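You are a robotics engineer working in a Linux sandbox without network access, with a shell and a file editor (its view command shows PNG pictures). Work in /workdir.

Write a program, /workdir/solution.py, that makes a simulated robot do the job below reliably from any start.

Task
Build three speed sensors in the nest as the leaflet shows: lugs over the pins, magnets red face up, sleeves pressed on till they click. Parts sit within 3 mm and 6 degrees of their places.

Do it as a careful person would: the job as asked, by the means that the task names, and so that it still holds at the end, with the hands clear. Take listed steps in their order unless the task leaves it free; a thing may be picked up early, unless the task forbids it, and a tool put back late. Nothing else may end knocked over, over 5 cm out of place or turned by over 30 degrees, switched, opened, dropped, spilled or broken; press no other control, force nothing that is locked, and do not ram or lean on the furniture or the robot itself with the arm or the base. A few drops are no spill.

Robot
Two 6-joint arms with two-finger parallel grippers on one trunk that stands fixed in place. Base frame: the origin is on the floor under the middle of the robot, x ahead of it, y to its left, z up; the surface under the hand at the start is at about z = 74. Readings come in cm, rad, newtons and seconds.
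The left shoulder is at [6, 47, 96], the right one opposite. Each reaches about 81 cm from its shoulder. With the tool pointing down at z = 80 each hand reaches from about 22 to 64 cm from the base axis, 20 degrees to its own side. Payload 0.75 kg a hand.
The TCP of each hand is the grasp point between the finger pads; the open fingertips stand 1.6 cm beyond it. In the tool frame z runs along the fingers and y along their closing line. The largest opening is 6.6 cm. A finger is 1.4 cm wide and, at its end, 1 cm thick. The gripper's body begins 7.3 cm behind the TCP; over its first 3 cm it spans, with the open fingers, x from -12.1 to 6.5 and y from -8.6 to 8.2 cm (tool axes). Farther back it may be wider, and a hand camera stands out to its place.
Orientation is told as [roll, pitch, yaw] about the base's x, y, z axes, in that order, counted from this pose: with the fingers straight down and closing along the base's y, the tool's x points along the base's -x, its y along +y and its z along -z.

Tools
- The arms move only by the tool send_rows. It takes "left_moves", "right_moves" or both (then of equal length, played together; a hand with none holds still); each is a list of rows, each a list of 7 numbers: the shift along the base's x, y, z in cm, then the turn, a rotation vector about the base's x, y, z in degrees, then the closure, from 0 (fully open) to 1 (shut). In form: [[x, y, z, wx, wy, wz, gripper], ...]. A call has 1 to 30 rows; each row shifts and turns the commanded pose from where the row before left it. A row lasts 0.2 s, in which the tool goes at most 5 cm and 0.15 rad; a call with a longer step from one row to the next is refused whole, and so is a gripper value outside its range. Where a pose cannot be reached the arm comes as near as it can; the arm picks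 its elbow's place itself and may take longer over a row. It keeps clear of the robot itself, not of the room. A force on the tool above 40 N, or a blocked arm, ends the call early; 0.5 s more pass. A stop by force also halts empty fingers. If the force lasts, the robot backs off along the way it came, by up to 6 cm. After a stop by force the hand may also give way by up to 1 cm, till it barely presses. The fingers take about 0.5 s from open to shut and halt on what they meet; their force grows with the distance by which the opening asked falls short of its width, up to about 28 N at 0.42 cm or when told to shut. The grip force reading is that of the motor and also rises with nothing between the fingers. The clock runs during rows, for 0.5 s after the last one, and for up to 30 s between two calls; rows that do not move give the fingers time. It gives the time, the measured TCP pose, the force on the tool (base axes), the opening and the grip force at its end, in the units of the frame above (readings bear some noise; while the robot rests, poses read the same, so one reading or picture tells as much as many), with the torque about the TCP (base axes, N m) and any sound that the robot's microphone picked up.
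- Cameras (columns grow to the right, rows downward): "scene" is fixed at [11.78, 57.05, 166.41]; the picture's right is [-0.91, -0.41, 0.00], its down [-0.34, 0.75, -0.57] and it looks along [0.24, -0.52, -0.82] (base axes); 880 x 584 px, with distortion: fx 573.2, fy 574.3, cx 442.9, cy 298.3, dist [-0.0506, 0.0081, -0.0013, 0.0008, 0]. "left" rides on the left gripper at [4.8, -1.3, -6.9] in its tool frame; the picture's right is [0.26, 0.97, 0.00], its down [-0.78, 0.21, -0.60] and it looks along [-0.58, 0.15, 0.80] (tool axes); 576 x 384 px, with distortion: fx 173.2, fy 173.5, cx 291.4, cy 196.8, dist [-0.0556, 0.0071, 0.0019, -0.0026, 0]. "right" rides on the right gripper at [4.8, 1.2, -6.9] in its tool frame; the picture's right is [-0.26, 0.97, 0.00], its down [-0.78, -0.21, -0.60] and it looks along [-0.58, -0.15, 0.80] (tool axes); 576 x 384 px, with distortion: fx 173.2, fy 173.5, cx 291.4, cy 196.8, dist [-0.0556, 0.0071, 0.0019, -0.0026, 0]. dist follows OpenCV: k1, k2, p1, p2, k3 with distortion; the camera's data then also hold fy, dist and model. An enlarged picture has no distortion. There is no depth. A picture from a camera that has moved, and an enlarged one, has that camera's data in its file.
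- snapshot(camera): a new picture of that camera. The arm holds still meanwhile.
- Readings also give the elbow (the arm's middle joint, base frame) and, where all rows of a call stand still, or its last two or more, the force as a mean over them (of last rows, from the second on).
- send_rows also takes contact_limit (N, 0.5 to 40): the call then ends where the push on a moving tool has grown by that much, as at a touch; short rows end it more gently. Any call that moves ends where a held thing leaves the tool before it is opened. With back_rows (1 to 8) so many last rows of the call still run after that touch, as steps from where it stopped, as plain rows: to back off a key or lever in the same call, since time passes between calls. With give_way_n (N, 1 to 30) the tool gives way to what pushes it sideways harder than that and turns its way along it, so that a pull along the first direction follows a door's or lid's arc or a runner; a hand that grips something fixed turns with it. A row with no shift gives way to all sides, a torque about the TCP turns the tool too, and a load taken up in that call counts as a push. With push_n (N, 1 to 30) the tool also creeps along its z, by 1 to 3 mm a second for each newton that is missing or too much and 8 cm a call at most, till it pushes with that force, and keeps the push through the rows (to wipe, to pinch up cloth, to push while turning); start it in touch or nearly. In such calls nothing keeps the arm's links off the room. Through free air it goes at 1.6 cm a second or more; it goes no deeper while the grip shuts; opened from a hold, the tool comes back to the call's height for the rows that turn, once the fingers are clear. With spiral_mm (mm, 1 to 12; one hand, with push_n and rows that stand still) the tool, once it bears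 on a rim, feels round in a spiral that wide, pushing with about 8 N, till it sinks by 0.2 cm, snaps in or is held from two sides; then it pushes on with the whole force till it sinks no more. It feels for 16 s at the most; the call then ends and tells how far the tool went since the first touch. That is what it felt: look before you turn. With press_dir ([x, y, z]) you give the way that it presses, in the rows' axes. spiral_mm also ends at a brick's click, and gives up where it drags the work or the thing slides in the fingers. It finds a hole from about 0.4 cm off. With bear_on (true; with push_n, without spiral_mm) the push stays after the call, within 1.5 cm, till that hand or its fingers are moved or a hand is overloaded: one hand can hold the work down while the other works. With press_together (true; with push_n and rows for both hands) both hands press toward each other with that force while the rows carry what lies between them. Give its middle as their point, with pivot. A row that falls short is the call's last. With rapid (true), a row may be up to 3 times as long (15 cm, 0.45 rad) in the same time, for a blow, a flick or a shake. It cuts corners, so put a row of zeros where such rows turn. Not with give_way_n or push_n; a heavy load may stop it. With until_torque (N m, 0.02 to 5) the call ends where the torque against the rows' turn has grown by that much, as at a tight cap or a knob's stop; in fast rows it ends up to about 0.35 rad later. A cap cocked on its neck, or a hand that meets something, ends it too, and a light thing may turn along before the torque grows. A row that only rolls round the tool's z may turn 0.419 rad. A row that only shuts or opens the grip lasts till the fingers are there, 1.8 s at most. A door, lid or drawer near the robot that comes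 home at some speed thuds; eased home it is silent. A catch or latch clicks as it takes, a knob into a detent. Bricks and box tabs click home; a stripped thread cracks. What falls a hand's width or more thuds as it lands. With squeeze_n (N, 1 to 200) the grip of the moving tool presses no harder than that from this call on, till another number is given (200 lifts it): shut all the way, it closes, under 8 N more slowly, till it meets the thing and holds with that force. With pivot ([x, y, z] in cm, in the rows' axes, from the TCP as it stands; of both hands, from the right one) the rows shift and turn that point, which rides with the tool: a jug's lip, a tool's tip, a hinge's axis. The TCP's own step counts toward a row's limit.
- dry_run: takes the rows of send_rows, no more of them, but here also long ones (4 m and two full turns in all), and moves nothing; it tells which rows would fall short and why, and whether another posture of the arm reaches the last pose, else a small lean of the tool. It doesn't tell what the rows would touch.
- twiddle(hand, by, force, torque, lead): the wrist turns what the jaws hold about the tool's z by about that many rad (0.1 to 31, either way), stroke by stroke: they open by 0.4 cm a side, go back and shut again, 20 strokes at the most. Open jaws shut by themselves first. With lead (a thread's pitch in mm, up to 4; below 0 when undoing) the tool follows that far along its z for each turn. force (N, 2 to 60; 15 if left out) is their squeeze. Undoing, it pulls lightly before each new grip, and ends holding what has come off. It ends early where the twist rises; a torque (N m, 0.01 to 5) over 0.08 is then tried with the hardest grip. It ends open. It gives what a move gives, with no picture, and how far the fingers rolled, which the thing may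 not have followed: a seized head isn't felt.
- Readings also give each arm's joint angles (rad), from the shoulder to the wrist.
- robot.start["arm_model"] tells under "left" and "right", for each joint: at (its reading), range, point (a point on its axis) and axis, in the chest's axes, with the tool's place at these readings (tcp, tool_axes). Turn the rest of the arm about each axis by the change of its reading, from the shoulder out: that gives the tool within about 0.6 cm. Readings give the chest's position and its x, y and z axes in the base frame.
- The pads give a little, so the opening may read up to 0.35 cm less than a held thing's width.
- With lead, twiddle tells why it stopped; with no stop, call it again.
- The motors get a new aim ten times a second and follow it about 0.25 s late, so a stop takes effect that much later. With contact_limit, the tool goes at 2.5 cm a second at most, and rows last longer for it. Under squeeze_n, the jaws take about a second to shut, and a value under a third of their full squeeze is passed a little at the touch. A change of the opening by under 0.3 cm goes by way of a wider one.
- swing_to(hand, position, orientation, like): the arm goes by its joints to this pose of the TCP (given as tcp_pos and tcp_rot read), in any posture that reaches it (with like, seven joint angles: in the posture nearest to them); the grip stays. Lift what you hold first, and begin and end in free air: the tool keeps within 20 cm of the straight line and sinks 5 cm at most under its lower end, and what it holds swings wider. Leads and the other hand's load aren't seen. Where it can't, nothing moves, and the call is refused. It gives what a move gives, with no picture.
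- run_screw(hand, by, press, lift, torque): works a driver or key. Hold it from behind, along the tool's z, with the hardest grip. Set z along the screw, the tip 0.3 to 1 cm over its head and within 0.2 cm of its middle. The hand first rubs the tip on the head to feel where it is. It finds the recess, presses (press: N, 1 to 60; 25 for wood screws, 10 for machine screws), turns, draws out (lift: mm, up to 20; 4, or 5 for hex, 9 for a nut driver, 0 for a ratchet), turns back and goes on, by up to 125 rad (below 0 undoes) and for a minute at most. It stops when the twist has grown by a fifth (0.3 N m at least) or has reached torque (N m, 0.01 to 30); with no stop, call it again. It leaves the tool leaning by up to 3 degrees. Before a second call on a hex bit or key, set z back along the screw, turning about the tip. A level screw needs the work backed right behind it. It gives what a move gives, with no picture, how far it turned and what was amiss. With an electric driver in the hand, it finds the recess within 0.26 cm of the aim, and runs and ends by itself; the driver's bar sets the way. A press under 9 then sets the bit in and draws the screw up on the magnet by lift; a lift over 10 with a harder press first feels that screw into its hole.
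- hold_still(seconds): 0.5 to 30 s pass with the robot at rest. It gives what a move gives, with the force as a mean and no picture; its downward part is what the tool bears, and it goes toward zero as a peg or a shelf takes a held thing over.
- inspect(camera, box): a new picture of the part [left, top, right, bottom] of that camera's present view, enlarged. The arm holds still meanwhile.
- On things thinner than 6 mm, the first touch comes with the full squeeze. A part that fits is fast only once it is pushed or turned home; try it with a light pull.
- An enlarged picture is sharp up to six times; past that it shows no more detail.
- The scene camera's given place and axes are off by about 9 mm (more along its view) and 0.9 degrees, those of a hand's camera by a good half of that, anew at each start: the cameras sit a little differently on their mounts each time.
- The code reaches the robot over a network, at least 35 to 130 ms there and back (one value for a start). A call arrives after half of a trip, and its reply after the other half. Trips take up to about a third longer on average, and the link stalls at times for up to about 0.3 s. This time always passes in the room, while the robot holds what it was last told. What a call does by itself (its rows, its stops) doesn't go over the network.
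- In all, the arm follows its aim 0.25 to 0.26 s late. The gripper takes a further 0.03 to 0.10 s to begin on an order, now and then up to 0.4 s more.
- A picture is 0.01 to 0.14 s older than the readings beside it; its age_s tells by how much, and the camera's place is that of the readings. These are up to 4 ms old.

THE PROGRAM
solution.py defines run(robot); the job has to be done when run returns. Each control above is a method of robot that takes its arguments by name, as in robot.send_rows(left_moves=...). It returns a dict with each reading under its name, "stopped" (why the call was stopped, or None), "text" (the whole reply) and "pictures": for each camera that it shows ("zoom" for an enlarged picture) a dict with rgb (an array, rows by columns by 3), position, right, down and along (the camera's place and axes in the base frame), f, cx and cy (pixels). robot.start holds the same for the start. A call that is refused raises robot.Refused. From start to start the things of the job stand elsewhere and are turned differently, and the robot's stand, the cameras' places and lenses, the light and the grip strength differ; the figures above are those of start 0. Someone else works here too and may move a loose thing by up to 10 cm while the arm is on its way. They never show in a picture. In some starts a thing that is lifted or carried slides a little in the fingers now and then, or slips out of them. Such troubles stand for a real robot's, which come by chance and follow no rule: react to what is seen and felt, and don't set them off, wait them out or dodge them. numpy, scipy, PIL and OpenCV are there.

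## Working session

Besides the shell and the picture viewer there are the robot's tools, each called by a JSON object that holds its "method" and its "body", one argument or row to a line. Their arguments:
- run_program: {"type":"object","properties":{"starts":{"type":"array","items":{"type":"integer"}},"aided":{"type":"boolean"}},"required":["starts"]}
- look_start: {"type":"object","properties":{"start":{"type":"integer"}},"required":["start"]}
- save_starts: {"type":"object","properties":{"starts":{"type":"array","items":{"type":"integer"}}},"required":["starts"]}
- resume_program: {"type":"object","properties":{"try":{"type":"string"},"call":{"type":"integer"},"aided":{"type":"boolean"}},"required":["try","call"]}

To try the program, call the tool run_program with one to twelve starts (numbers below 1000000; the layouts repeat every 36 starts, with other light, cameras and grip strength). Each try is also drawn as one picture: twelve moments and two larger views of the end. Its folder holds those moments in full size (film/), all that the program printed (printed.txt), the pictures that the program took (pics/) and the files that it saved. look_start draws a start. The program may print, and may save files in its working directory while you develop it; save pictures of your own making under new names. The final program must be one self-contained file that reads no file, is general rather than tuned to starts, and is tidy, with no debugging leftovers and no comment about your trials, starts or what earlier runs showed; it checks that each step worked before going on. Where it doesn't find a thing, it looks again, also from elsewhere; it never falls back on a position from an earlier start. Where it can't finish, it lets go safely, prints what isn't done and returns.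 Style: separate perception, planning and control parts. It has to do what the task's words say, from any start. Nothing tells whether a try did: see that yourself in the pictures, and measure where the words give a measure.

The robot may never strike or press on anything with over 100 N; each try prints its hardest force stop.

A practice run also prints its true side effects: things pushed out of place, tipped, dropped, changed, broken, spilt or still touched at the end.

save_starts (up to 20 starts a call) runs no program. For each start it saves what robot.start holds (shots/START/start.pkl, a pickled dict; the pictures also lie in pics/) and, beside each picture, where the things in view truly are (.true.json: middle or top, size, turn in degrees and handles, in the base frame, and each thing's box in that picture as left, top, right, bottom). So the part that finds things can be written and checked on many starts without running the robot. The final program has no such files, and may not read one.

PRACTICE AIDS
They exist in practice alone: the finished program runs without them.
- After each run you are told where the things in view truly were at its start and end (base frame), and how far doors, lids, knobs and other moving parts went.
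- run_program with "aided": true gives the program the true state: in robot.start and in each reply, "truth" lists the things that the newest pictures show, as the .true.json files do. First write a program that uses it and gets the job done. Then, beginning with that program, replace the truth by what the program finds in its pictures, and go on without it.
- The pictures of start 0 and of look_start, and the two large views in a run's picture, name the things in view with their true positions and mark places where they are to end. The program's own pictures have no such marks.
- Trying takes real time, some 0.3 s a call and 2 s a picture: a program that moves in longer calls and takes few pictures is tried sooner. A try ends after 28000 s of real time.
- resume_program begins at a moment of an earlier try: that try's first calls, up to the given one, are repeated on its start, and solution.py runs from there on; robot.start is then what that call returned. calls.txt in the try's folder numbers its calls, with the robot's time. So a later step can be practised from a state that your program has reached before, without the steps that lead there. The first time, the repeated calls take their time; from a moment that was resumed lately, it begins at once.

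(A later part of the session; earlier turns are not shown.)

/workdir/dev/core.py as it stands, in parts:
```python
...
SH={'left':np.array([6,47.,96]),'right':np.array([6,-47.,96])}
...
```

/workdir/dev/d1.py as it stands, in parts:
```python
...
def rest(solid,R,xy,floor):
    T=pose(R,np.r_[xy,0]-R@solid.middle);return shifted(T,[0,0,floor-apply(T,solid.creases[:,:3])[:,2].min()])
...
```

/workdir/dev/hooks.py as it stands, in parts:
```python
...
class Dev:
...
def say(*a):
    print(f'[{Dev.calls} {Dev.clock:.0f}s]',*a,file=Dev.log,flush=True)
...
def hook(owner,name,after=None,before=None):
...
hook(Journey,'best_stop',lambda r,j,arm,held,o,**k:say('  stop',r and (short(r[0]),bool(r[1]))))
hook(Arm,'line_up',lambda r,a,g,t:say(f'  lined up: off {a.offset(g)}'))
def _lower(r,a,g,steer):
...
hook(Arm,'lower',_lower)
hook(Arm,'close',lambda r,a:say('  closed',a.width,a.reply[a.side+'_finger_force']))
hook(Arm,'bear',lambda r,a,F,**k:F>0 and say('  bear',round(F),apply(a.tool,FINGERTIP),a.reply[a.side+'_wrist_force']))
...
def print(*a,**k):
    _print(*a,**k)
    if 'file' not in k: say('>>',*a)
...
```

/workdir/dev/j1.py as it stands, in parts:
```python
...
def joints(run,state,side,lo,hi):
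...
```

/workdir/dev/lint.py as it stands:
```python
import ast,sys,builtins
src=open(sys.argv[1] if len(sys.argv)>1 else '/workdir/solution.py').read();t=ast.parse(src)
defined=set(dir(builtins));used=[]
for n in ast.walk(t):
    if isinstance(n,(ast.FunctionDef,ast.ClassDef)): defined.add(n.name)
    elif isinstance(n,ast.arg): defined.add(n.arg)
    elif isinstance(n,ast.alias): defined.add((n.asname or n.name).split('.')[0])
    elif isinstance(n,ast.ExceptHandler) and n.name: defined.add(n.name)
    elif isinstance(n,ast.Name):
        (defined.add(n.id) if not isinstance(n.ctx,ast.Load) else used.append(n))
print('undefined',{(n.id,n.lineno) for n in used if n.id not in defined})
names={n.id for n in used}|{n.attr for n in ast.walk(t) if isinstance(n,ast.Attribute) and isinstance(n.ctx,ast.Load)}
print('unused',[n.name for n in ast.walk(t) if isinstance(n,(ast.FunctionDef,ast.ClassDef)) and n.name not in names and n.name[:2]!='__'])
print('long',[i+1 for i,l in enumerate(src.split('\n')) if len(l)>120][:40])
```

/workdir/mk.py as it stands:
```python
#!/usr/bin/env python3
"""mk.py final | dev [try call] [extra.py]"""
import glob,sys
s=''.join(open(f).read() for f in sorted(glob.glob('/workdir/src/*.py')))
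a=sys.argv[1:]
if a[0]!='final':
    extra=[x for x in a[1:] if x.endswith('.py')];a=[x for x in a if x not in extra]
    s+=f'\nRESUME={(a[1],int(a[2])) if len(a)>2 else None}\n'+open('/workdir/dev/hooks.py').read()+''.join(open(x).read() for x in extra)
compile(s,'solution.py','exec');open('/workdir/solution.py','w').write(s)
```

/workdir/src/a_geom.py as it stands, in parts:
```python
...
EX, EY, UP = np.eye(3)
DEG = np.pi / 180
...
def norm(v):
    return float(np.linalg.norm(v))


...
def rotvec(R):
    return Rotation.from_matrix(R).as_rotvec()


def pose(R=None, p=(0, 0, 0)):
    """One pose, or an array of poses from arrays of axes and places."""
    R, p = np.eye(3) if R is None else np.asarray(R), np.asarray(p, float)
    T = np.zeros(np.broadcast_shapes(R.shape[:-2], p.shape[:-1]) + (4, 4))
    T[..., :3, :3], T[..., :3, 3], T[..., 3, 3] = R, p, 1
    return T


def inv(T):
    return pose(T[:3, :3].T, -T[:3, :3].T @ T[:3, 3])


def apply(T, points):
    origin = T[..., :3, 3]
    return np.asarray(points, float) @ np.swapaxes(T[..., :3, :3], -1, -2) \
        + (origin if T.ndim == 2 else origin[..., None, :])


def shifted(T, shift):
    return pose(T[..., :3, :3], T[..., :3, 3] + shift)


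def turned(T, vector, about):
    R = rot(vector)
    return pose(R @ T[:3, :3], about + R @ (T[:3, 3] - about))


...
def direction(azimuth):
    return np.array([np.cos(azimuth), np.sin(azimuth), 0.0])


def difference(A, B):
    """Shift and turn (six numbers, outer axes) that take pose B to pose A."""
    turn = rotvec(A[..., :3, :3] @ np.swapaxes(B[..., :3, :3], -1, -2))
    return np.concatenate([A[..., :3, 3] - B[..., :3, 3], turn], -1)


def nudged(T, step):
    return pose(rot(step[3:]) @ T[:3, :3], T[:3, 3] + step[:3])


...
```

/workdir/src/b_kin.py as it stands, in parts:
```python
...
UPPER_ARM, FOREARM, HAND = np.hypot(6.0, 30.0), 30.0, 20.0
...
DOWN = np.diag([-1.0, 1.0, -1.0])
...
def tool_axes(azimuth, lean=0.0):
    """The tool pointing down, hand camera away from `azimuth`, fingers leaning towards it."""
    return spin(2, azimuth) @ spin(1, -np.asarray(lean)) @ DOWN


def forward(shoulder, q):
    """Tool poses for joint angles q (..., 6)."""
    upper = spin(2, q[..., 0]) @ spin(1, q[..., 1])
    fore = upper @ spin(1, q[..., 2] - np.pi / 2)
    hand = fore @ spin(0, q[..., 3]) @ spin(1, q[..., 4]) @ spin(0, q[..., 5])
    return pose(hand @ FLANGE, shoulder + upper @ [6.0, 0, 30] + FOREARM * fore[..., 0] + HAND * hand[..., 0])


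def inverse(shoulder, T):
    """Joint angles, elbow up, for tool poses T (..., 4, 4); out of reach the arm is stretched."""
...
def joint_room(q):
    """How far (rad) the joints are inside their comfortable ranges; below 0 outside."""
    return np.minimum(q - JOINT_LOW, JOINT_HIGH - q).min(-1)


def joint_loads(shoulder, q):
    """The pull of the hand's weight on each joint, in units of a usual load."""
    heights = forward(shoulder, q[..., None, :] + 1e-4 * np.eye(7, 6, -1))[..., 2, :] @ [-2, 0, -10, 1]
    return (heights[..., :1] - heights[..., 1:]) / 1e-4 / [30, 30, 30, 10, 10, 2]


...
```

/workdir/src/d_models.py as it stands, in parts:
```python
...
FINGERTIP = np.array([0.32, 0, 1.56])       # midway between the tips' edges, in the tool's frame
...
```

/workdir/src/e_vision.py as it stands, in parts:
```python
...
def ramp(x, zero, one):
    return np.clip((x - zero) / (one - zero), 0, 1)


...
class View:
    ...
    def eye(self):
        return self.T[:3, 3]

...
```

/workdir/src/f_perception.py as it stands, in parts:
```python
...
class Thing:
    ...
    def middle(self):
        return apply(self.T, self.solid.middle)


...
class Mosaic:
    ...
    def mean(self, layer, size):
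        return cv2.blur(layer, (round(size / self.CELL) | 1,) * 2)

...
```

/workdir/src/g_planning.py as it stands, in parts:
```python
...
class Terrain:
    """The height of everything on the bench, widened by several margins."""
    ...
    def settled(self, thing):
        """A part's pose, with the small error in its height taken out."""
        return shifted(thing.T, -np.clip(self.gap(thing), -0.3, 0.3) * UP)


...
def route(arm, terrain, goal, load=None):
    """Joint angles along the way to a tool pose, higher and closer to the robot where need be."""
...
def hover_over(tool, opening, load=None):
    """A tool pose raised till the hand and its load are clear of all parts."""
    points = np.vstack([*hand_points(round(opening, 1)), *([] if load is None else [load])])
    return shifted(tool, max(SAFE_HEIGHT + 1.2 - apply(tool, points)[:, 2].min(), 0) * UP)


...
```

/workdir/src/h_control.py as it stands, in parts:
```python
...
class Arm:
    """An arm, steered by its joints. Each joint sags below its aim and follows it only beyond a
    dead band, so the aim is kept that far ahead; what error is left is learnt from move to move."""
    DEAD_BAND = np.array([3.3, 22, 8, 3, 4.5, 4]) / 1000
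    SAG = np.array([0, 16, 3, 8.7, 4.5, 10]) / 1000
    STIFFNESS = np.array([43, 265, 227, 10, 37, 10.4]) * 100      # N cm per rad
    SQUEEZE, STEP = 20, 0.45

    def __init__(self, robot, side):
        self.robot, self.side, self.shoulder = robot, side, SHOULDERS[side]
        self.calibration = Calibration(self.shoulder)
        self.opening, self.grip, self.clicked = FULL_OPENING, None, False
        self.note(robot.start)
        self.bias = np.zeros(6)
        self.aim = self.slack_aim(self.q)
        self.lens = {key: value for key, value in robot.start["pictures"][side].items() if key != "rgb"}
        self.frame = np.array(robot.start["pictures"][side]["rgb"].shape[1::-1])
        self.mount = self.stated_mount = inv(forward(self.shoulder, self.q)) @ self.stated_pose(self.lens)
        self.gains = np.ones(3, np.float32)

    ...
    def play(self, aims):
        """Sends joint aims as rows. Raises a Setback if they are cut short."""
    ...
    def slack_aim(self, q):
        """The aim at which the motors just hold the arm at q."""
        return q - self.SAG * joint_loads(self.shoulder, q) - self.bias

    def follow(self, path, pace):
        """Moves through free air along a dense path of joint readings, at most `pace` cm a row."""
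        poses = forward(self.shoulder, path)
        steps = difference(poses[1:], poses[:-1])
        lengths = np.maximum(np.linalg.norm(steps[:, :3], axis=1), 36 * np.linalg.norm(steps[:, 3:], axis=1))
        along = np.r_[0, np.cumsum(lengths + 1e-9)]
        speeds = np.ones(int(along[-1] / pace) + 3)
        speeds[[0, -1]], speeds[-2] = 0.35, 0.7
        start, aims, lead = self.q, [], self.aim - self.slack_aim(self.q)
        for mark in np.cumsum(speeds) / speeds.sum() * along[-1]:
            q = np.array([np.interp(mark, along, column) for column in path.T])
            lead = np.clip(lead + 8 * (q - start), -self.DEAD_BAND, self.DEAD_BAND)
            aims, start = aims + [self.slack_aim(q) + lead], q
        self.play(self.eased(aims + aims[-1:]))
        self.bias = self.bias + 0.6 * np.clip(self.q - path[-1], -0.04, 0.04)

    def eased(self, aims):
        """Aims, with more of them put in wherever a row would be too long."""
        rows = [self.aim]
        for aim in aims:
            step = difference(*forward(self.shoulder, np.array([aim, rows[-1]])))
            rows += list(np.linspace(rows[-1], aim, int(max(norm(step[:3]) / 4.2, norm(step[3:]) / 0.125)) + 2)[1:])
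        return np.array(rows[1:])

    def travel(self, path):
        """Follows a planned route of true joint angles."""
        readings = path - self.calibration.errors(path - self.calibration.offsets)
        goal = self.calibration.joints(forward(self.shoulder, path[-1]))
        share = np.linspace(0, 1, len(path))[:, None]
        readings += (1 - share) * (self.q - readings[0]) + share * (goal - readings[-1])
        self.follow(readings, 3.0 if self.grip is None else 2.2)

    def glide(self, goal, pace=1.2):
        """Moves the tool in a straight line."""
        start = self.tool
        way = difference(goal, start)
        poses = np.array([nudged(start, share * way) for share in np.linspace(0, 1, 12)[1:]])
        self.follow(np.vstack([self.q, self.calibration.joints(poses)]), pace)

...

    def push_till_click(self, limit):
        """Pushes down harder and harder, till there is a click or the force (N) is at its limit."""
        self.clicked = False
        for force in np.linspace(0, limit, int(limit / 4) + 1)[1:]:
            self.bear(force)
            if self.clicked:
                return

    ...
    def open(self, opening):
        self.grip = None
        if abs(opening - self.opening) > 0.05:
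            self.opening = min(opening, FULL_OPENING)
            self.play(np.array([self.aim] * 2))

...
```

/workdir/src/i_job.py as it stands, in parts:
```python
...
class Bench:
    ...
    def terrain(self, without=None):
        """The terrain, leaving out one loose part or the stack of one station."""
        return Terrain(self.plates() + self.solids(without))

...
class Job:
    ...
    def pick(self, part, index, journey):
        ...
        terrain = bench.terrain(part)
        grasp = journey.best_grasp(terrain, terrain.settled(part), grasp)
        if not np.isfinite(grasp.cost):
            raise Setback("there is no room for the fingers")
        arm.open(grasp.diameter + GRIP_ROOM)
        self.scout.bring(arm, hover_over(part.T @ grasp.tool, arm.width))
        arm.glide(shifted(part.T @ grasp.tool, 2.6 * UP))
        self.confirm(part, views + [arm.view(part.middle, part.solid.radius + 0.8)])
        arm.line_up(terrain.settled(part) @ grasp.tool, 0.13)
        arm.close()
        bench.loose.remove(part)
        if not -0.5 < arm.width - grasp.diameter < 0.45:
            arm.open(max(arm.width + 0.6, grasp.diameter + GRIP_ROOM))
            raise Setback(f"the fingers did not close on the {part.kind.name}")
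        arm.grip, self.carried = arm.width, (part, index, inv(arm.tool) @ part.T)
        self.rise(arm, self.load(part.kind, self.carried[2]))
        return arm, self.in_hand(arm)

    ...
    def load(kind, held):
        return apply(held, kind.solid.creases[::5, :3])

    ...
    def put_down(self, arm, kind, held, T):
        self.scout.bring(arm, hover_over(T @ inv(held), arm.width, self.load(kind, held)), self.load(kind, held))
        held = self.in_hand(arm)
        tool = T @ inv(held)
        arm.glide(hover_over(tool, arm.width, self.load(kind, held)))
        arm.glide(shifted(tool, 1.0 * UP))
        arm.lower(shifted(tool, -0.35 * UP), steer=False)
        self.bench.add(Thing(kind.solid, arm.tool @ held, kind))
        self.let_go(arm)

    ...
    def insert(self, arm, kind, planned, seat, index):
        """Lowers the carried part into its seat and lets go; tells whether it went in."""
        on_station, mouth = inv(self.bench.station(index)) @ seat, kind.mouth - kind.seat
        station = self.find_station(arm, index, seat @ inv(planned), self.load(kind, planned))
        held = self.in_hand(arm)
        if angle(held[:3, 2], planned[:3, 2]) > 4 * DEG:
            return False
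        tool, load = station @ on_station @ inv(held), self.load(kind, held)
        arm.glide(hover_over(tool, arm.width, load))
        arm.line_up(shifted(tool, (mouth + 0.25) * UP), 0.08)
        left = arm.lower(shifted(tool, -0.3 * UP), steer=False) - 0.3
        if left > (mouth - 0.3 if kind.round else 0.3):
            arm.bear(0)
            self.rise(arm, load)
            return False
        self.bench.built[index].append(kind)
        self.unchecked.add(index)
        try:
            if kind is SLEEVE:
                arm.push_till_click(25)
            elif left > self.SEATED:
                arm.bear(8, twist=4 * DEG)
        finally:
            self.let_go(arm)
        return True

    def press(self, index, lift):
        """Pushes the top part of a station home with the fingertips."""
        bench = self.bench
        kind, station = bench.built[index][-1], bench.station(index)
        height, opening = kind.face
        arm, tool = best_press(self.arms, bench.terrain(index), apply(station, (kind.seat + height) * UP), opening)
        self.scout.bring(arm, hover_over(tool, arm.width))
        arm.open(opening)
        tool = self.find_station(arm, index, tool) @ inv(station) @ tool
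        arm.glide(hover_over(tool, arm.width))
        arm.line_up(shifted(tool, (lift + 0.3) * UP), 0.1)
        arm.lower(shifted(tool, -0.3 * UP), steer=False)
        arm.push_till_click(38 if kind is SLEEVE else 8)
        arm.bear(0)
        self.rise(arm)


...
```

```bash
cd /workdir && python3 - <<'E'
s=open('src/h_control.py').read()
a=s.index('    """An arm, steered');b=s.index('    STIFFNESS')
s=s[:a]+'''    """An arm, steered by its joints. Each joint sags below its aim and follows it only beyond a
    dead band, so the aim is kept that far in the lead. The robot takes only changes of the aim;
    where the aim itself lies is learnt from where the arm comes to rest."""
    FRICTION = np.array([[3, 6, 4.5, 3, 4, 4], [0, 8.8, 4.5, 1, 1, 0]]) / 1000     # unloaded, and per load
    SAG = np.array([0, 15, 6, 8.5, 6, 5]) / 1000
'''+s[b:]
s=s.replace('''        self.bias = np.zeros(6)
        self.aim = self.slack_aim(self.q)
''','''        self.aim, self.lead = self.slack_aim(self.q), np.zeros(6)
''')
s=s.replace('''        return q - self.SAG * joint_loads(self.shoulder, q) - self.bias
''','''        return q - self.SAG * joint_loads(self.shoulder, q)

    def in_band(self, lead, q):
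        band = self.FRICTION[0] + self.FRICTION[1] * np.abs(joint_loads(self.shoulder, q))
        return np.clip(lead, -band, band)
''')
s=s.replace('''        start, aims, lead = self.q, [], self.aim - self.slack_aim(self.q)
''','''        start, aims, self.lead = self.q, [], self.aim - self.slack_aim(self.q)
''')
s=s.replace('''            lead = np.clip(lead + 8 * (q - start), -self.DEAD_BAND, self.DEAD_BAND)
            aims, start = aims + [self.slack_aim(q) + lead], q
''','''            self.lead = self.in_band(self.lead + 8 * (q - start), q)
            aims, start = aims + [self.slack_aim(q) + self.lead], q
''')
s=s.replace("self.bias = self.bias + 0.6 *","self.aim = self.aim + 0.5 *")
a=s.index('    def glide(self');b=s.index('    def push_till_click')
s=s[:a]+'''    def glide(self, *goals):
        """Moves the tool in straight lines from pose to pose."""
        poses = np.array([nudged(start, share * difference(goal, start))
                          for start, goal in zip((self.tool, *goals), goals) for share in np.linspace(0, 1, 12)[1:]])
        self.follow(np.vstack([self.q, self.calibration.joints(poses)]), 1.2)

    def offset(self, goal, point):
        """The place of a point that rides with the tool, counted from where it is in a tool pose."""
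        return apply(self.tool, point) - apply(goal, point)

    def sink(self, drop, miss, point):
        """One step down that also takes out some of a sideways miss. The wrist, which sinking keeps
        in motion, takes the outward part; for the rest the waist gets a kick and is then left slack."""
        tool, waist, place = self.tool, self.q[0], apply(self.tool, point)
        outward, side = direction(waist), direction(waist + np.pi / 2)
        wrist, gain = apply(tool, -HAND * UP), 0.45 + 0.4 * ramp(abs(miss @ outward), 0.08, 0.2)
        goal = turned(tool, gain * (miss @ outward) / (wrist - place)[2] * side, wrist)
        way = self.calibration.joints(shifted(goal, ((place - apply(goal, point))[2] - drop) * UP)) \\
            - self.calibration.joints(tool)
        lead, self.lead = self.lead, self.in_band(self.lead + 8 * way, self.q)
        aims = self.aim + self.lead - lead + np.outer([0.7, 1], way)
        need = -(miss @ side) / ((place - self.shoulder) @ outward) * (abs(miss @ side) > 0.03)
        aims[:, 0] = waist + np.array([np.sign(need) * self.FRICTION[0, 0] + 1.6 * need, need])
        self.play(self.eased(aims))
        self.aim[0] += 0.4 * (self.q[0] - waist - need)

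    def lower(self, goal, clear=0.0, force=0.0, point=FINGERTIP):
        """Sinks to a tool pose, or till something bears `force`; tells how far short of it the hand is.
        It steers `point` while that is more than `clear` above its goal, and from there on is left to be guided."""
        behind = 0.0
        for _ in range(30):
            offset = self.offset(goal, point)
            if offset[2] < 0.1:
                break
            drop = offset[2] / np.ceil(offset[2] / self.STEP)
            self.sink(drop, np.clip(offset, -0.3, 0.3) * (offset[2] > clear), point)
            height = self.offset(goal, point)[2]
            behind = max(behind + drop - (offset[2] - height), 0)
            if behind > 0.35:
                if force:
                    self.bear(force)
                if height - self.offset(goal, point)[2] < 0.2:
                    break
                self.bear(0)
                behind = 0.0
        return self.offset(goal, point)[2]

    def line_up(self, goal, tolerance, point=FINGERTIP):
        """Comes down to a tool pose from straight above, anew if it ends beside it; tells whether it is there."""
        for _ in range(4):
            heights = [4 * self.STEP] if self.offset(goal, point)[2] > 5 * self.STEP else [7 * self.STEP, 4 * self.STEP]
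            self.glide(*(shifted(goal, height * UP) for height in heights))
            if self.lower(goal, point=point) < 0.25 and norm(self.offset(goal, point)[:2]) < tolerance:
                return True
        return False

    def bear(self, force, twist=0.0):
        """Lets the fingertips push straight down with a force (N), and work to and fro about the vertical."""
        heights = apply(self.calibration.tool(self.q + 1e-4 * np.eye(7, 6, -1)), FINGERTIP[None])[:, 0, 2]
        push = -force * (heights[1:] - heights[0]) / 1e-4 / self.STIFFNESS
        self.lead = self.in_band(4 * push, self.q)
        aim = self.slack_aim(self.q) + push + self.lead
        aims = list(np.linspace(self.aim, aim, int(np.abs(aim - self.aim).max() / 0.015) + 2)[1:])
        if twist:
            tool = self.tool
            turns = np.array([turned(tool, a * twist * UP, apply(tool, FINGERTIP)) for a in (1, 0, -1, 0) * 2])
            aims += list(aim + self.calibration.joints(turns) - self.calibration.joints(tool))
        self.play(self.eased(aims))

'''+s[b:]
open('src/h_control.py','w').write(s)

s=open('src/i_job.py').read()
s=s.replace('''        arm.line_up(terrain.settled(part) @ grasp.tool, 0.13)
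''','''        arm.line_up(terrain.settled(part) @ grasp.tool, 0.15)
''')
s=s.replace('''        arm.glide(hover_over(tool, arm.width, self.load(kind, held)))
        arm.glide(shifted(tool, 1.0 * UP))
        arm.lower(shifted(tool, -0.35 * UP), steer=False)
''','''        arm.glide(hover_over(tool, arm.width, self.load(kind, held)), shifted(tool, 0.9 * UP))
        arm.lower(shifted(tool, -0.4 * UP), clear=0.7)
''')
s=s.replace('''        arm.glide(hover_over(tool, arm.width, load))
        arm.line_up(shifted(tool, (mouth + 0.25) * UP), 0.08)
        left = arm.lower(shifted(tool, -0.3 * UP), steer=False) - 0.3
        if left > (mouth - 0.3 if kind.round else 0.3):
''','''        front = apply(tool, inv(tool) @ ...)
''')
s=s.replace('''        front = apply(tool, inv(tool) @ ...)
''','''        front = apply(held, kind.solid.middle[2] * UP) - kind.solid.half[2] * tool[2, :3]
        arm.glide(hover_over(tool, arm.width, load))
        arm.line_up(shifted(tool, (mouth + 0.25) * UP), 0.1, front)
        left = arm.lower(shifted(tool, -0.3 * UP), mouth + 0.35, 7, front) - 0.3
        if left > (mouth - 0.3 if kind.round else 0.3):
''')
s=s.replace("arm.lower(shifted(tool, -0.3 * UP), steer=False)","arm.lower(shifted(tool, -0.3 * UP), lift + 0.4)")
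s=s.replace("arm.line_up(shifted(tool, (lift + 0.3) * UP), 0.1)","arm.line_up(shifted(tool, (lift + 0.3) * UP), 0.15)")
open('src/i_job.py','w').write(s)

s=open('dev/hooks.py').read()
a=s.index("hook(Arm,'line_up'");b=s.index("hook(Arm,'close'")
s=s[:a]+'''def _rt(a,v): o=direction(a.q[0]);return (10*np.array([v@o,v@np.cross(UP,o)])).round(1)
def _lower(r,a,g,clear=0,force=0,point=FINGERTIP):
    say(f'  {"lowered" if clear else "lined"}: left {r:.2f} rt {_rt(a,a.offset(g,point))} turn {(difference(a.tool,g)[3:]/DEG).round(1)} Fz {a.reply[a.side+"_wrist_force"][2]}',*Dev.trace);Dev.trace=[]
hook(Arm,'lower',_lower)
Dev.trace=[]
hook(Arm,'sink',None,lambda a,d,m,p:Dev.trace.append(_rt(a,m) if m.any() else f'z{apply(a.tool,p)[2]:.2f}'))
'''+s[b:]
open('dev/hooks.py','w').write(s)
E
cat > dev/mock.py <<'E'
exec(open('/workdir/dev/core.py').read())
rng=np.random.default_rng(0)
class Mock:
    class Refused(Exception): pass
    def __init__(s):
        s.start=pickle.load(open('/workdir/shots/0/start.pkl','rb'));s.q={};s.c={};s.n=0
        for h in SH:
            s.q[h]=inverse(SH[h],pose(Rotation.from_euler('xyz',s.start[h+'_tcp_rot']).as_matrix()@DOWN,s.start[h+'_tcp_pos']));s.c[h]=shifted(forward(SH[h],s.q[h]-Arm.SAG*joint_loads(SH[h],s.q[h])),rng.normal(0,.2,3))
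        s.k=rng.normal(1,.12,6)
    def send_rows(s,squeeze_n,**kw):
        s.n+=1;r=dict(s.start,stopped=None,text='');(k,rows),=kw.items();h=k[:-6]
        for row in rows:
            assert norm(row[:3])<5 and norm(row[3:6])*DEG<.15
            s.c[h]=nudged(s.c[h],np.r_[row[:3],np.array(row[3:6])*DEG]);a=inverse(SH[h],nudged(s.c[h],rng.normal(0,1,6)*[.03,.03,.04,.001,.001,.001]));L=joint_loads(SH[h],s.q[h])
            d=(Arm.FRICTION[0]+Arm.FRICTION[1]*abs(L))*s.k;a=a+Arm.SAG*L;s.q[h]=np.clip(s.q[h],a-d,a+d)
        T=forward(SH[h],s.q[h]);r[h+'_tcp_pos']=T[:3,3];r[h+'_tcp_rot']=Rotation.from_matrix(T[:3,:3]@DOWN).as_euler('xyz');return r
if __name__=='__main__':
    m=Mock();arm=Arm(m,'right');ter=Terrain([]);E=[]
    T=forward(SH['right'],arm.q);print(difference(forward(SH['right'],arm.aim),T)[:3],rotvec(T[:3,:3].T@forward(SH['right'],arm.aim)[:3,:3])*1e3)
    while len(E)<40:
        goal=pose(tool_axes(rng.uniform(-3,3),rng.uniform(-10,30)*DEG),[rng.uniform(30,50),rng.uniform(-30,8),rng.uniform(76,83)])
        if joint_room(inverse(arm.shoulder,goal))<0.05 or joint_room(inverse(arm.shoulder,shifted(goal,7*UP)))<0: continue
        arm.travel(route(arm,ter,shifted(goal,6*UP)));arm.glide(shifted(goal,5*UP));n=m.n;ok=arm.line_up(goal,.1);e=arm.offset(goal,FINGERTIP);n=m.n-n
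        l=arm.lower(shifted(goal,-.9*UP),.95,7);o=direction(arm.q[0]);f=arm.offset(goal,FINGERTIP);E.append([ok,n,l,e@o,e@np.cross(UP,o),f@o,f@np.cross(UP,o),norm(difference(arm.tool,goal)[3:])/DEG]);arm.bear(5,.05);arm.bear(0);arm.glide(shifted(goal,6*UP))
    E=np.array(E,float);print(E.mean(0),E.std(0))
E
python3 dev/mock.py; ./mk.py dev; python3 dev/lint.py
```

```text
[-0.045 -0.094  0.979] [-20.032 -18.447   0.157]
[ 1.     6.5   -0.021 -0.003  0.006 -0.026  0.002  0.152] [0.    1.581 0.061 0.04  0.025 0.068 0.024 0.087]
undefined set()
unused ['wrap']
long [935, 988, 1766, 2019, 2036, 2037, 2039, 2041, 2044, 2051, 2055, 2065, 2067, 2073, 2074, 2075, 2087, 2089, 2090, 2101]
```

{"method": "run_program", "body": {
  "starts": [0,2,5,6,12,15]
}}

```text
start 0: the program ran to its end; ended at 1957 s after 911 calls; force stops 0; side effects: none; picture: runs/018_start0/film.png
truly, at the start (base frame, cm): sensor head middle [56.1, 39.6, 77.2], turned 117.0 degrees; seal ring middle [57.5, -6.5, 74.4], turned -167.0 degrees; ring magnet middle [47.3, 41.6, 74.4], turned -155.0 degrees; copper coil middle [27.1, -39.4, 74.8], turned 85.0 degrees; sensor head middle [55.7, 15.2, 77.2], turned 30.0 degrees; seal ring middle [30.2, -13.0, 74.4], turned -173.0 degrees; ring magnet middle [48.5, -5.2, 74.4], turned 179.0 degrees; copper coil middle [52.8, 7.5, 74.8], turned -8.0 degrees; sensor head middle [27.9, 39.0, 77.2], turned 88.0 degrees; seal ring middle [29.7, -1.5, 74.4], turned 157.0 degrees; ring magnet middle [32.6, 27.5, 75.2], turned 139.0 degrees; copper coil middle [55.1, -1.3, 74.8], turned -89.0 degrees; sensor sleeve middle [26.8, -22.1, 75.8], turned 98.0 degrees; sensor sleeve middle [37.8, -12.9, 75.8], turned -88.0 degrees;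 sensor sleeve middle [50.0, -9.7, 75.8], turned -36.0 degrees; coil kit board middle [39.5, -25.5, 74.6], turned -90.0 degrees
truly, at the end (base frame, cm): sensor head middle [40.5, 2.0, 78.2], turned -90.0 degrees; seal ring middle [41.4, 2.0, 78.3], turned 179.0 degrees; ring magnet middle [47.3, 41.6, 74.4], turned -155.0 degrees; copper coil middle [27.1, -39.4, 74.8], turned 85.0 degrees; sensor head middle [40.4, 9.5, 78.2], turned -90.0 degrees; seal ring middle [41.3, -5.4, 77.7], turned 178.0 degrees; ring magnet middle [48.5, -5.2, 74.4], turned 179.0 degrees; copper coil middle [52.8, 7.5, 74.8], turned -8.0 degrees; sensor head middle [40.5, -5.5, 78.2], turned -89.0 degrees; seal ring middle [41.3, 9.4, 77.7], turned 173.0 degrees; ring magnet middle [32.6, 27.5, 75.2], turned 139.0 degrees; copper coil middle [55.1, -1.3, 74.8], turned -89.0 degrees; sensor sleeve middle [26.8, -22.1, 75.8], turned 98.0 degrees; sensor sleeve middle [37.8, -12.9, 75.8], turned -88.0 degrees; sensor sleeve middle [50.0, -9.7, 75.8], turned -36.0 degrees; head kit board middle [39.5, 29.5, 75.2], turned -90.0 degrees
Setback: it has slipped out of the fingers
Setback: the right arm was stopped: stopped in row 1 (right hand): the held thing left the tool; the commanded pose is now the measured one
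Not finished: a ring is nowhere to be seen
Sensor 1 lacks magnet, coil, sleeve.
Sensor 2 lacks ring, magnet, coil, sleeve.
Sensor 3 lacks magnet, coil, sleeve.

start 2: the program ran to its end; ended at 2521 s after 851 calls; force stops 0; side effects: none; picture: runs/018_start2/film.png
truly, at the start (base frame, cm): sensor head middle [31.1, 29.5, 77.2], turned -33.0 degrees; seal ring middle [58.0, -14.9, 74.4], turned -27.0 degrees; ring magnet middle [34.1, 19.6, 74.4], turned -117.0 degrees; copper coil middle [57.0, -38.6, 74.8], turned -49.0 degrees; sensor head middle [34.4, 7.2, 77.2], turned -170.0 degrees; seal ring middle [32.4, -12.1, 74.4], turned -4.0 degrees; ring magnet middle [66.0, 26.6, 74.4], turned 175.0 degrees; copper coil middle [45.7, -15.4, 75.5], turned 30.0 degrees; sensor head middle [55.0, 9.6, 77.2], turned 178.0 degrees; seal ring middle [56.4, 0.6, 74.4], turned 103.0 degrees; ring magnet middle [44.6, 23.1, 75.2], turned -46.0 degrees; copper coil middle [40.8, -47.8, 74.8], turned 176.0 degrees; sensor sleeve middle [50.5, -46.3, 75.8], turned -119.0 degrees; sensor sleeve middle [63.9, -30.1, 75.8], turned -67.0 degrees; sensor sleeve middle [44.5, -33.2, 76.6], turned 148.0 degrees; coil kit board middle [44.5, -30.5, 74.6], turned -90.0 degrees
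truly, at the end (base frame, cm): sensor head middle [45.5, -3.0, 78.2], turned -88.0 degrees; seal ring middle [58.0, -14.9, 74.4], turned -27.0 degrees; ring magnet middle [34.1, 19.6, 74.4], turned -117.0 degrees; copper coil middle [57.0, -38.6, 74.8], turned -49.0 degrees; sensor head middle [45.5, -10.5, 78.2], turned -90.0 degrees; seal ring middle [32.4, -12.1, 74.4], turned -4.0 degrees; ring magnet middle [66.0, 26.6, 74.4], turned 175.0 degrees; copper coil middle [45.7, -15.4, 75.5], turned 30.0 degrees; sensor head middle [45.5, 4.5, 78.2], turned -90.0 degrees; seal ring middle [56.4, 0.6, 74.4], turned 103.0 degrees; ring magnet middle [44.6, 23.1, 75.2], turned -46.0 degrees; copper coil middle [40.8, -47.8, 74.8], turned 176.0 degrees; sensor sleeve middle [50.5, -46.3, 75.8], turned -119.0 degrees; sensor sleeve middle [63.9, -30.1, 75.8], turned -67.0 degrees; sensor sleeve middle [44.5, -33.2, 76.6], turned 148.0 degrees; coil kit board middle [44.5, -30.5, 74.6], turned -90.0 degrees
Setback: it has slipped out of the fingers
Not finished: a head is nowhere to be seen
Sensor 1 lacks ring, magnet, coil, sleeve.
Sensor 2 lacks head, ring, magnet, coil, sleeve.
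Sensor 3 lacks ring, magnet, coil, sleeve.

start 5: the program ran to its end; ended at 1926 s after 1224 calls; force stops 0; side effects: none; picture: runs/018_start5/film.png
truly, at the start (base frame, cm): sensor head middle [53.5, 15.0, 77.2], turned 35.0 degrees; seal ring middle [27.4, -31.7, 74.4], turned 115.0 degrees; ring magnet middle [38.8, 46.9, 74.4], turned -74.0 degrees; copper coil middle [50.4, -11.5, 74.8], turned 18.0 degrees; sensor head middle [53.6, -2.5, 77.2], turned 93.0 degrees; seal ring middle [57.3, 3.1, 74.4], turned 5.0 degrees; ring magnet middle [37.6, 20.2, 75.2], turned 96.0 degrees; copper coil middle [31.4, 8.1, 74.8], turned -52.0 degrees; sensor head middle [30.3, 42.9, 77.2], turned 5.0 degrees; seal ring middle [65.3, -15.9, 74.4], turned 26.0 degrees; ring magnet middle [63.6, 38.6, 74.4], turned -129.0 degrees; copper coil middle [57.9, -24.7, 74.8], turned -140.0 degrees; sensor sleeve middle [46.1, -40.5, 75.8], turned -108.0 degrees; sensor sleeve middle [27.3, -25.0, 75.8], turned -23.0 degrees; sensor sleeve middle [31.3, -7.2, 75.8], turned 34.0 degrees; coil kit board middle [39.5, -25.5, 74.6], turned -90.0 degrees
truly, at the end (base frame, cm): sensor head middle [40.5, 2.0, 78.1], turned -90.0 degrees; seal ring middle [41.3, -5.5, 77.7], turned 128.0 degrees; ring magnet middle [41.3, 9.4, 79.1], turned -115.0 degrees; sensor head middle [40.5, -5.5, 78.2], turned -92.0 degrees; seal ring middle [41.3, 9.5, 77.7], turned -62.0 degrees; ring magnet middle [41.3, 2.0, 79.1], turned 40.0 degrees; copper coil middle [41.3, 9.4, 80.3], turned -37.0 degrees; sensor head middle [40.5, 9.4, 78.2], turned -90.0 degrees; seal ring middle [41.3, 2.0, 77.7], turned -15.0 degrees; sensor sleeve middle [41.3, 2.0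, 79.9], turned -15.0 degrees; sensor sleeve middle [41.3, -5.5, 79.9], turned -29.0 degrees; sensor sleeve middle [41.3, 9.5, 79.9], turned 51.0 degrees; head kit board middle [37.6, 28.6, 75.2], turned -90.0 degrees; coil kit board middle [39.5, -25.5, 74.6], turned -90.0 degrees
Setback: the fingers did not close on the ring
Setback: the fingers did not close on the ring
Setback: the coil does not go in
Setback: the coil does not go in
Setback: the coil does not go in
Sensor 1: the coil is not in its place.
Sensor 1 is built.
Sensor 2 is built.
Sensor 3 is built.

start 6: the program ran to its end; ended at 1766 s after 854 calls; force stops 0; side effects: none; picture: runs/018_start6/film.png
truly, at the start (base frame, cm): sensor head middle [49.0, 34.8, 78.0], turned -112.0 degrees; seal ring middle [32.6, -25.0, 74.4], turned -137.0 degrees; ring magnet middle [32.2, 15.1, 74.4], turned 90.0 degrees; copper coil middle [34.7, -7.0, 74.8], turned -19.0 degrees; sensor head middle [32.8, 4.7, 77.2], turned 119.0 degrees; seal ring middle [63.6, -8.2, 74.4], turned -161.0 degrees; ring magnet middle [44.7, 42.8, 74.4], turned -76.0 degrees; copper coil middle [33.3, -12.3, 74.8], turned 31.0 degrees; sensor head middle [33.9, 30.8, 77.2], turned -66.0 degrees; seal ring middle [56.3, -31.0, 74.4], turned -74.0 degrees; ring magnet middle [33.9, 37.7, 74.4], turned -44.0 degrees; copper coil middle [37.8, -13.4, 74.8], turned 70.0 degrees; sensor sleeve middle [67.7, -32.9, 75.8], turned 27.0 degrees; sensor sleeve middle [56.6, -7.3, 75.8], turned -132.0 degrees; sensor sleeve middle [41.5, -39.6, 75.8], turned -123.0 degrees; coil kit board middle [44.5, -25.5, 74.6], turned -90.0 degrees
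truly, at the end (base frame, cm): sensor head middle [45.4, 2.0, 78.2], turned -90.0 degrees; seal ring middle [46.3, 2.0, 77.7], turned -49.0 degrees; ring magnet middle [32.2, 15.1, 74.4], turned 90.0 degrees; copper coil middle [34.7, -7.0, 74.8], turned -19.0 degrees; sensor head middle [45.4, -5.5, 78.2], turned -90.0 degrees; seal ring middle [46.4, 9.8, 78.6], turned 162.0 degrees; ring magnet middle [44.7, 42.8, 74.4], turned -76.0 degrees; copper coil middle [33.3, -12.3, 74.8], turned 31.0 degrees; sensor head middle [45.4, 9.6, 78.2], turned -90.0 degrees; seal ring middle [46.2, -5.5, 77.7], turned -44.0 degrees; ring magnet middle [33.9, 37.7, 74.4], turned -44.0 degrees; copper coil middle [37.8, -13.4, 74.8], turned 70.0 degrees; sensor sleeve middle [67.7, -32.9, 75.8], turned 27.0 degrees; sensor sleeve middle [56.6, -7.3, 75.8], turned -132.0 degrees; sensor sleeve middle [41.5, -39.6, 75.8], turned -123.0 degrees; coil kit board middle [44.5, -25.5, 74.6], turned -90.0 degrees
Sensor 3: the ring is not in its place.
Not finished: a ring is nowhere to be seen
Sensor 1 lacks magnet, coil, sleeve.
Sensor 2 lacks magnet, coil, sleeve.
Sensor 3 lacks ring, magnet, coil, sleeve.

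start 12: the program ran to its end; ended at 1357 s after 906 calls; force stops 0; side effects: none; picture: runs/018_start12/film.png
truly, at the start (base frame, cm): sensor head middle [41.6, 39.7, 77.2], turned 176.0 degrees; seal ring middle [32.6, -33.4, 74.4], turned -123.0 degrees; ring magnet middle [34.4, 5.7, 74.4], turned 119.0 degrees; copper coil middle [46.7, -36.7, 75.6], turned 119.0 degrees; sensor head middle [57.4, 2.5, 77.2], turned 56.0 degrees; seal ring middle [36.8, -45.7, 74.4], turned 74.0 degrees; ring magnet middle [33.6, -5.7, 74.4], turned 114.0 degrees; copper coil middle [53.6, -45.1, 74.8], turned -132.0 degrees; sensor head middle [34.1, 31.5, 77.2], turned -163.0 degrees; seal ring middle [55.4, -11.1, 74.4], turned -18.0 degrees; ring magnet middle [60.3, 35.1, 74.4], turned -72.0 degrees; copper coil middle [31.9, -23.9, 74.8], turned -64.0 degrees; sensor sleeve middle [66.2, -33.0, 75.8], turned 126.0 degrees; sensor sleeve middle [35.4, -15.3, 75.8], turned -147.0 degrees; sensor sleeve middle [57.4, -22.2, 75.8], turned 91.0 degrees; head kit board middle [44.5, 24.5, 75.2], turned -90.0 degrees
truly, at the end (base frame, cm): sensor head middle [45.5, -2.9, 78.1], turned -89.0 degrees; seal ring middle [46.3, -10.5, 77.7], turned -109.0 degrees; ring magnet middle [46.3, -2.9, 79.1], turned 109.0 degrees; copper coil middle [46.3, 4.6, 80.3], turned -116.0 degrees; sensor head middle [45.5, -10.5, 78.2], turned -91.0 degrees; seal ring middle [46.3, -2.9, 77.7], turned 48.0 degrees; ring magnet middle [46.3, -10.5, 79.1], turned 113.0 degrees; sensor head middle [45.5, 4.5, 78.1], turned -89.0 degrees; seal ring middle [46.4, 4.6, 77.7], turned -122.0 degrees; copper coil middle [46.3, -10.5, 80.3], turned -67.0 degrees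; sensor sleeve middle [46.3, 4.5, 79.9], turned 175.0 degrees; sensor sleeve middle [46.3, -10.5, 79.9], turned -149.0 degrees; sensor sleeve middle [46.3, -2.9, 79.9], turned 107.0 degrees; coil kit board middle [44.5, -30.5, 74.6], turned -90.0 degrees; head kit board middle [44.5, 24.5, 75.2], turned -90.0 degrees
Setback: the right arm was stopped: out of reach
Setback: it has slipped out of the fingers
Setback: it has slipped out of the fingers
Sensor 1 is built.
Sensor 2 is built.
Sensor 3 is built.

start 15: the program ran to its end; ended at 1503 s after 859 calls; force stops 0; side effects: none; picture: runs/018_start15/film.png
truly, at the start (base frame, cm): sensor head middle [62.4, 9.9, 77.2], turned -24.0 degrees; seal ring middle [53.2, -31.5, 75.2], turned 143.0 degrees; ring magnet middle [54.4, 5.5, 74.4], turned -168.0 degrees; copper coil middle [54.1, -47.5, 74.8], turned 119.0 degrees; sensor head middle [63.6, -5.9, 77.2], turned 78.0 degrees; seal ring middle [40.3, -3.0, 74.4], turned 21.0 degrees; ring magnet middle [35.0, 22.3, 74.4], turned 57.0 degrees; copper coil middle [35.0, -30.4, 74.8], turned 3.0 degrees; sensor head middle [51.7, 35.8, 77.2], turned 49.0 degrees; seal ring middle [61.3, -18.9, 74.4], turned -173.0 degrees; ring magnet middle [38.6, 31.2, 74.4], turned 29.0 degrees; copper coil middle [65.9, -15.2, 74.8], turned 27.0 degrees; sensor sleeve middle [57.9, -41.6, 76.6], turned 162.0 degrees; sensor sleeve middle [37.1, -42.3, 75.8], turned -83.0 degrees; sensor sleeve middle [64.8, -37.0, 75.8], turned 162.0 degrees; coil kit board middle [49.5, -35.5, 74.6], turned -90.0 degrees
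truly, at the end (base frame, cm): sensor head middle [50.5, -8.0, 78.2], turned -90.0 degrees; seal ring middle [51.4, -8.0, 77.7], turned 178.0 degrees; ring magnet middle [51.4, -15.5, 79.1], turned 148.0 degrees; copper coil middle [54.1, -47.5, 74.8], turned 119.0 degrees; sensor head middle [50.5, -15.5, 78.2], turned -90.0 degrees; seal ring middle [51.3, -15.5, 77.7], turned 6.0 degrees; ring magnet middle [51.2, -0.4, 79.1], turned 158.0 degrees; copper coil middle [35.0, -30.4, 74.8], turned 3.0 degrees; sensor head middle [50.4, -0.5, 78.2], turned -90.0 degrees; seal ring middle [51.2, -0.5, 77.7], turned 152.0 degrees; ring magnet middle [50.6, -5.7, 77.2], turned 177.0 degrees; copper coil middle [65.9, -15.2, 74.8], turned 27.0 degrees; sensor sleeve middle [57.9, -41.6, 76.6], turned 162.0 degrees; sensor sleeve middle [37.1, -42.3, 75.8], turned -83.0 degrees; sensor sleeve middle [64.8, -37.0, 75.8], turned 162.0 degrees; coil kit board middle [49.5, -35.5, 74.6], turned -90.0 degrees
Setback: the fingers did not close on the ring
Setback: the fingers did not close on the ring
Sensor 2: the magnet is not in its place.
Setback: no grip on a magnet leads to its place
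Setback: no grip on a magnet leads to its place
Setback: no grip on a magnet leads to its place
Setback: no grip on a magnet leads to its place
Not finished: dev limit
Sensor 1 lacks coil, sleeve.
Sensor 2 lacks magnet, coil, sleeve.
Sensor 3 lacks coil, sleeve.
```

```bash
cd /workdir && grep -h "END" runs/018*/log.txt; grep -v "recheck\|STATE\|confirm\|grasp\|identify" runs/018_start12/log.txt | sed -n '/MOVE coil/,$p' | cut -c1-190 | sed 's/  */ /g' | tail -75
```

```text
[911 1957s] END cpu 336
[906 1357s] END cpu 78
[859 1502s] END cpu 159
[851 2521s] END cpu 891
[1224 1926s] END cpu 108
[854 1766s] END cpu 317
[754 1173s] MOVE sleeve [ 35.63 -15.1 75.74] tilt 0.0 yaw 0 to 0 stops 1
[766 1189s] lined: left -0.05 rt [-0.3 0. ] turn [-0.2 -0.1 -0. ] Fz 5.0 [ 1.3 -1.1] [2.5 0.8] [-3.8 -0.1] [ 0.1 -0.1] [-0.1 0.1]
[767 1190s] closed 2.35 19.6
[769 1193s] #117 held sleeve e0.81 c1.00 n175 moved [ 0.18 0.12 -0.03] [ 0.23 -0.67 -0. ]
[769 1193s] stop ('[ 46.56 -10.19 78.2 ] tilt 0.0 yaw 0', True)
[771 1196s] #118 fit_station head e0.72 c0.85 n162 moved [-0.1 -0.03 -0.04] [-0.05 -0. 0.34]
[772 1196s] #119 held sleeve e0.82 c1.00 n176 moved [-0. -0. -0.] [-0.06 0.09 0. ]
[779 1204s] lined: left -0.01 rt [-0.1 -0.3] turn [ 0.1 0.1 -0.5] Fz 4.5 [-1.3 3.1] [-0.8 -1.3] [-0.3 -0.9] [0.2 0.4] [ 0.2 -0.9]
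[788 1213s] !! None ['heard: snap']
[790 1214s] bear 7 [ 46.44 -10.24 79.66] [11.1, 10.9, 16.6]
[790 1214s] lowered: left 0.23 rt [1. 0.] turn [ 0.4 -0.2 -0.4] Fz 16.6 [-0.1 -0.3] z81.04 z80.65 z80.26 z79.82 z79.34 z79.08 z78.61 z78.28 z78.10
[791 1215s] bear 4 [ 46.44 -10.24 79.66] [5.0, 5.0, 12.0]
[792 1216s] bear 8 [ 46.44 -10.25 79.65] [11.3, 9.4, 16.7]
[793 1217s] bear 12 [ 46.44 -10.25 79.65] [12.5, 11.7, 18.4]
[794 1218s] bear 17 [ 46.41 -10.3 79.4 ] [13.6, 11.2, 22.1]
[795 1218s] bear 21 [ 46.36 -10.33 79.2 ] [5.9, 5.1, 21.2]
[796 1219s] bear 25 [ 46.33 -10.38 79.02] [13.2, 11.5, 30.3]
[802 1228s] #120 fit_station head e0.87 c0.70 n101 moved [-0.12 0.02 0.01] [ 0.05 0.03 -0.45]
[802 1228s] #121 top sleeve e0.89 c1.00 n188 moved [ 0.06 0.01 -0.06] [ 0.18 -0.12 -0. ]
[802 1228s] gauge 0 -0.06
[802 1228s] MOVE sleeve [ 57.74 -21.78 75.69] tilt 0.0 yaw 0 to 1 stops 1
[813 1242s] lined: left 0.23 rt [1.1 0.3] turn [ 0.2 -0.5 0. ] Fz 3.8 [-0.4 0.3] [-0.5 0.5] [-1.6 0.7] [0.5 0.5]
[814 1244s] closed 2.41 17.6
[816 1246s] #125 held sleeve e0.83 c1.00 n175 moved [0.08 0.06 0.13] [-0.07 -0.2 -0. ]
[816 1246s] stop ('[46.5 -2.69 78.2 ] tilt 0.0 yaw 15', True)
[818 1250s] #126 fit_station head e0.78 c0.94 n156 moved [-0.12 -0.02 -0.01] [0.08 0.02 0.57]
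[819 1250s] #127 held sleeve e0.85 c1.00 n175 moved [-0. -0. 0.] [-0. 0. 0.]
[826 1258s] lined: left -0.19 rt [-0.7 0.4] turn [ 0.1 0.3 -0.1] Fz 3.6 [-0.8 -0.8] [-0.5 -0.6] [ 0.1 -0.4] [0.4 0.5] [0.6 0.1]
[835 1267s] !! None ['heard: snap']
[836 1268s] bear 7 [46.47 -2.59 79.93] [12.3, 13.0, 11.5]
[836 1268s] lowered: left 0.28 rt [0.5 0.2] turn [ 0.4 0. -0.1] Fz 11.5 [-0.7 0.4] z80.96 z80.46 z80.12 z79.78 z79.46 z78.88 z78.66 z78.28
[837 1269s] bear 4 [46.45 -2.61 79.93] [7.1, 6.9, 8.1]
[838 1270s] bear 8 [46.45 -2.63 79.94] [7.2, 6.8, 11.9]
[839 1270s] bear 12 [46.4 -2.73 79.93] [16.5, 16.2, 15.3]
[840 1271s] bear 17 [46.28 -2.93 79.84] [13.8, 13.7, 17.6]
[841 1272s] bear 21 [45.95 -3.29 79.47] [12.1, 13.0, 18.2]
[842 1274s] !! stopped in row 1 (right hand): the held thing left the tool; the commanded pose is now the measured one []
[844 1276s] >> Setback: it has slipped out of the fingers
[848 1282s] #128 fit_station head e0.90 c0.70 n105 moved [-0.07 0.09 0.04] [0.03 0.05 1.01]
[848 1282s] #129 top sleeve e0.89 c1.00 n186 moved [ 0.05 0.01 -0.05] [ 0.29 -0.03 -0. ]
[848 1282s] gauge 1 -0.05
[848 1282s] MOVE sleeve [ 66.71 -32.53 75.63] tilt 0.0 yaw -0 to 2 stops 1
[858 1296s] lined: left 0.71 rt [2.3 0.3] turn [ 0.3 -0.9 -0.1] Fz 3.6 [-1.3 -0.9] [-0.7 -0.8] [-2.7 0.5]
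[865 1304s] lined: left 0.01 rt [ 0.2 -0. ] turn [ 0.1 -0. 0.3] Fz 3.3 [ 3.1 -0.1] [-0.7 1.3] [-1.6 0. ] [-1.5 -0.3] [1.4 0.1] [ 0.7 -0. ]
[866 1305s] closed 2.38 18.0
[868 1308s] #132 held sleeve e0.83 c1.00 n168 moved [-0.03 0. 0. ] [-0.03 -0.21 0. ]
[868 1308s] stop ('[46.45 4.81 78.2 ] tilt 0.0 yaw 45', True)
[870 1313s] #133 fit_station head e0.88 c0.64 n136 moved [-0.1 0.01 0.07] [0.13 0.06 0.33]
[871 1313s] #134 held sleeve e0.82 c1.00 n168 moved [ 0. 0. -0.] [-0.01 0.04 -0. ]
[878 1322s] lined: left 0.10 rt [ 0.4 -0.1] turn [ 0. -0.1 -0.1] Fz 3.6 [-0.3 0.9] [-0.2 -0. ] [0. 0.2] [ 0.2 -0.6] [0.1 0.1]
[888 1332s] !! None ['heard: snap']
[888 1332s] bear 7 [46.49 5.03 80.11] [8.4, 9.9, 10.4]
[888 1332s] lowered: left 0.29 rt [0.3 0.5] turn [0.3 0. 0. ] Fz 10.4 [ 0.4 -0.1] [0.2 0.2] z80.97 z80.35 z80.05 z79.51 z79.09 z78.83 z78.38
[889 1332s] bear 4 [46.44 4.92 80.08] [4.6, 4.5, 9.5]
[890 1333s] bear 8 [46.45 4.88 80.08] [8.5, 9.3, 12.2]
[891 1334s] bear 12 [46.35 4.72 80.09] [11.7, 12.0, 15.4]
[892 1335s] bear 17 [45.88 4.25 79.59] [7.8, 8.8, 15.2]
[893 1336s] !! stopped in row 3 (right hand): the held thing left the tool; the commanded pose is now the measured one []
[895 1338s] >> Setback: it has slipped out of the fingers
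[899 1343s] #135 fit_station head e0.94 c0.71 n105 moved [-0.09 0.07 0.09] [0.08 0.01 1.68]
[899 1343s] #136 top sleeve e0.88 c1.00 n188 moved [ 0.05 0.02 -0.04] [ 0.31 -0.07 -0. ]
[899 1343s] gauge 2 -0.04
[901 1346s] #137 fit_station head e0.91 c0.78 n116 moved [-0.1 0.05 0.02] [ 0.08 0.05 -0.44]
[901 1346s] #138 top sleeve e0.85 c1.00 n186 moved [ 0.07 -0.01 -0.07] [ 0.13 -0.11 -0. ]
[901 1346s] gauge 0 -0.07
[903 1349s] #139 fit_station head e0.82 c0.75 n117 moved [-0.04 0.09 0.05] [-0.01 -0. 0.89]
[903 1349s] #140 top sleeve e0.85 c1.00 n188 moved [ 0.05 -0. -0.02] [ 0.3 0.01 -0. ]
[903 1349s] gauge 1 -0.02
[905 1351s] #141 fit_station head e0.50 c0.74 n109 moved [-0.09 0.12 -0.07] [ 0.01 -0. -0.9 ]
[905 1351s] #142 top sleeve e0.87 c1.00 n188 moved [ 0.06 -0.01 0.15] [ 0.3 -0.07 -0. ]
[905 1351s] gauge 2 0.15
[906 1357s] >> Sensor 1 is built.
[906 1357s] >> Sensor 2 is built.
[906 1357s] >> Sensor 3 is built.
[906 1357s] END cpu 78
```

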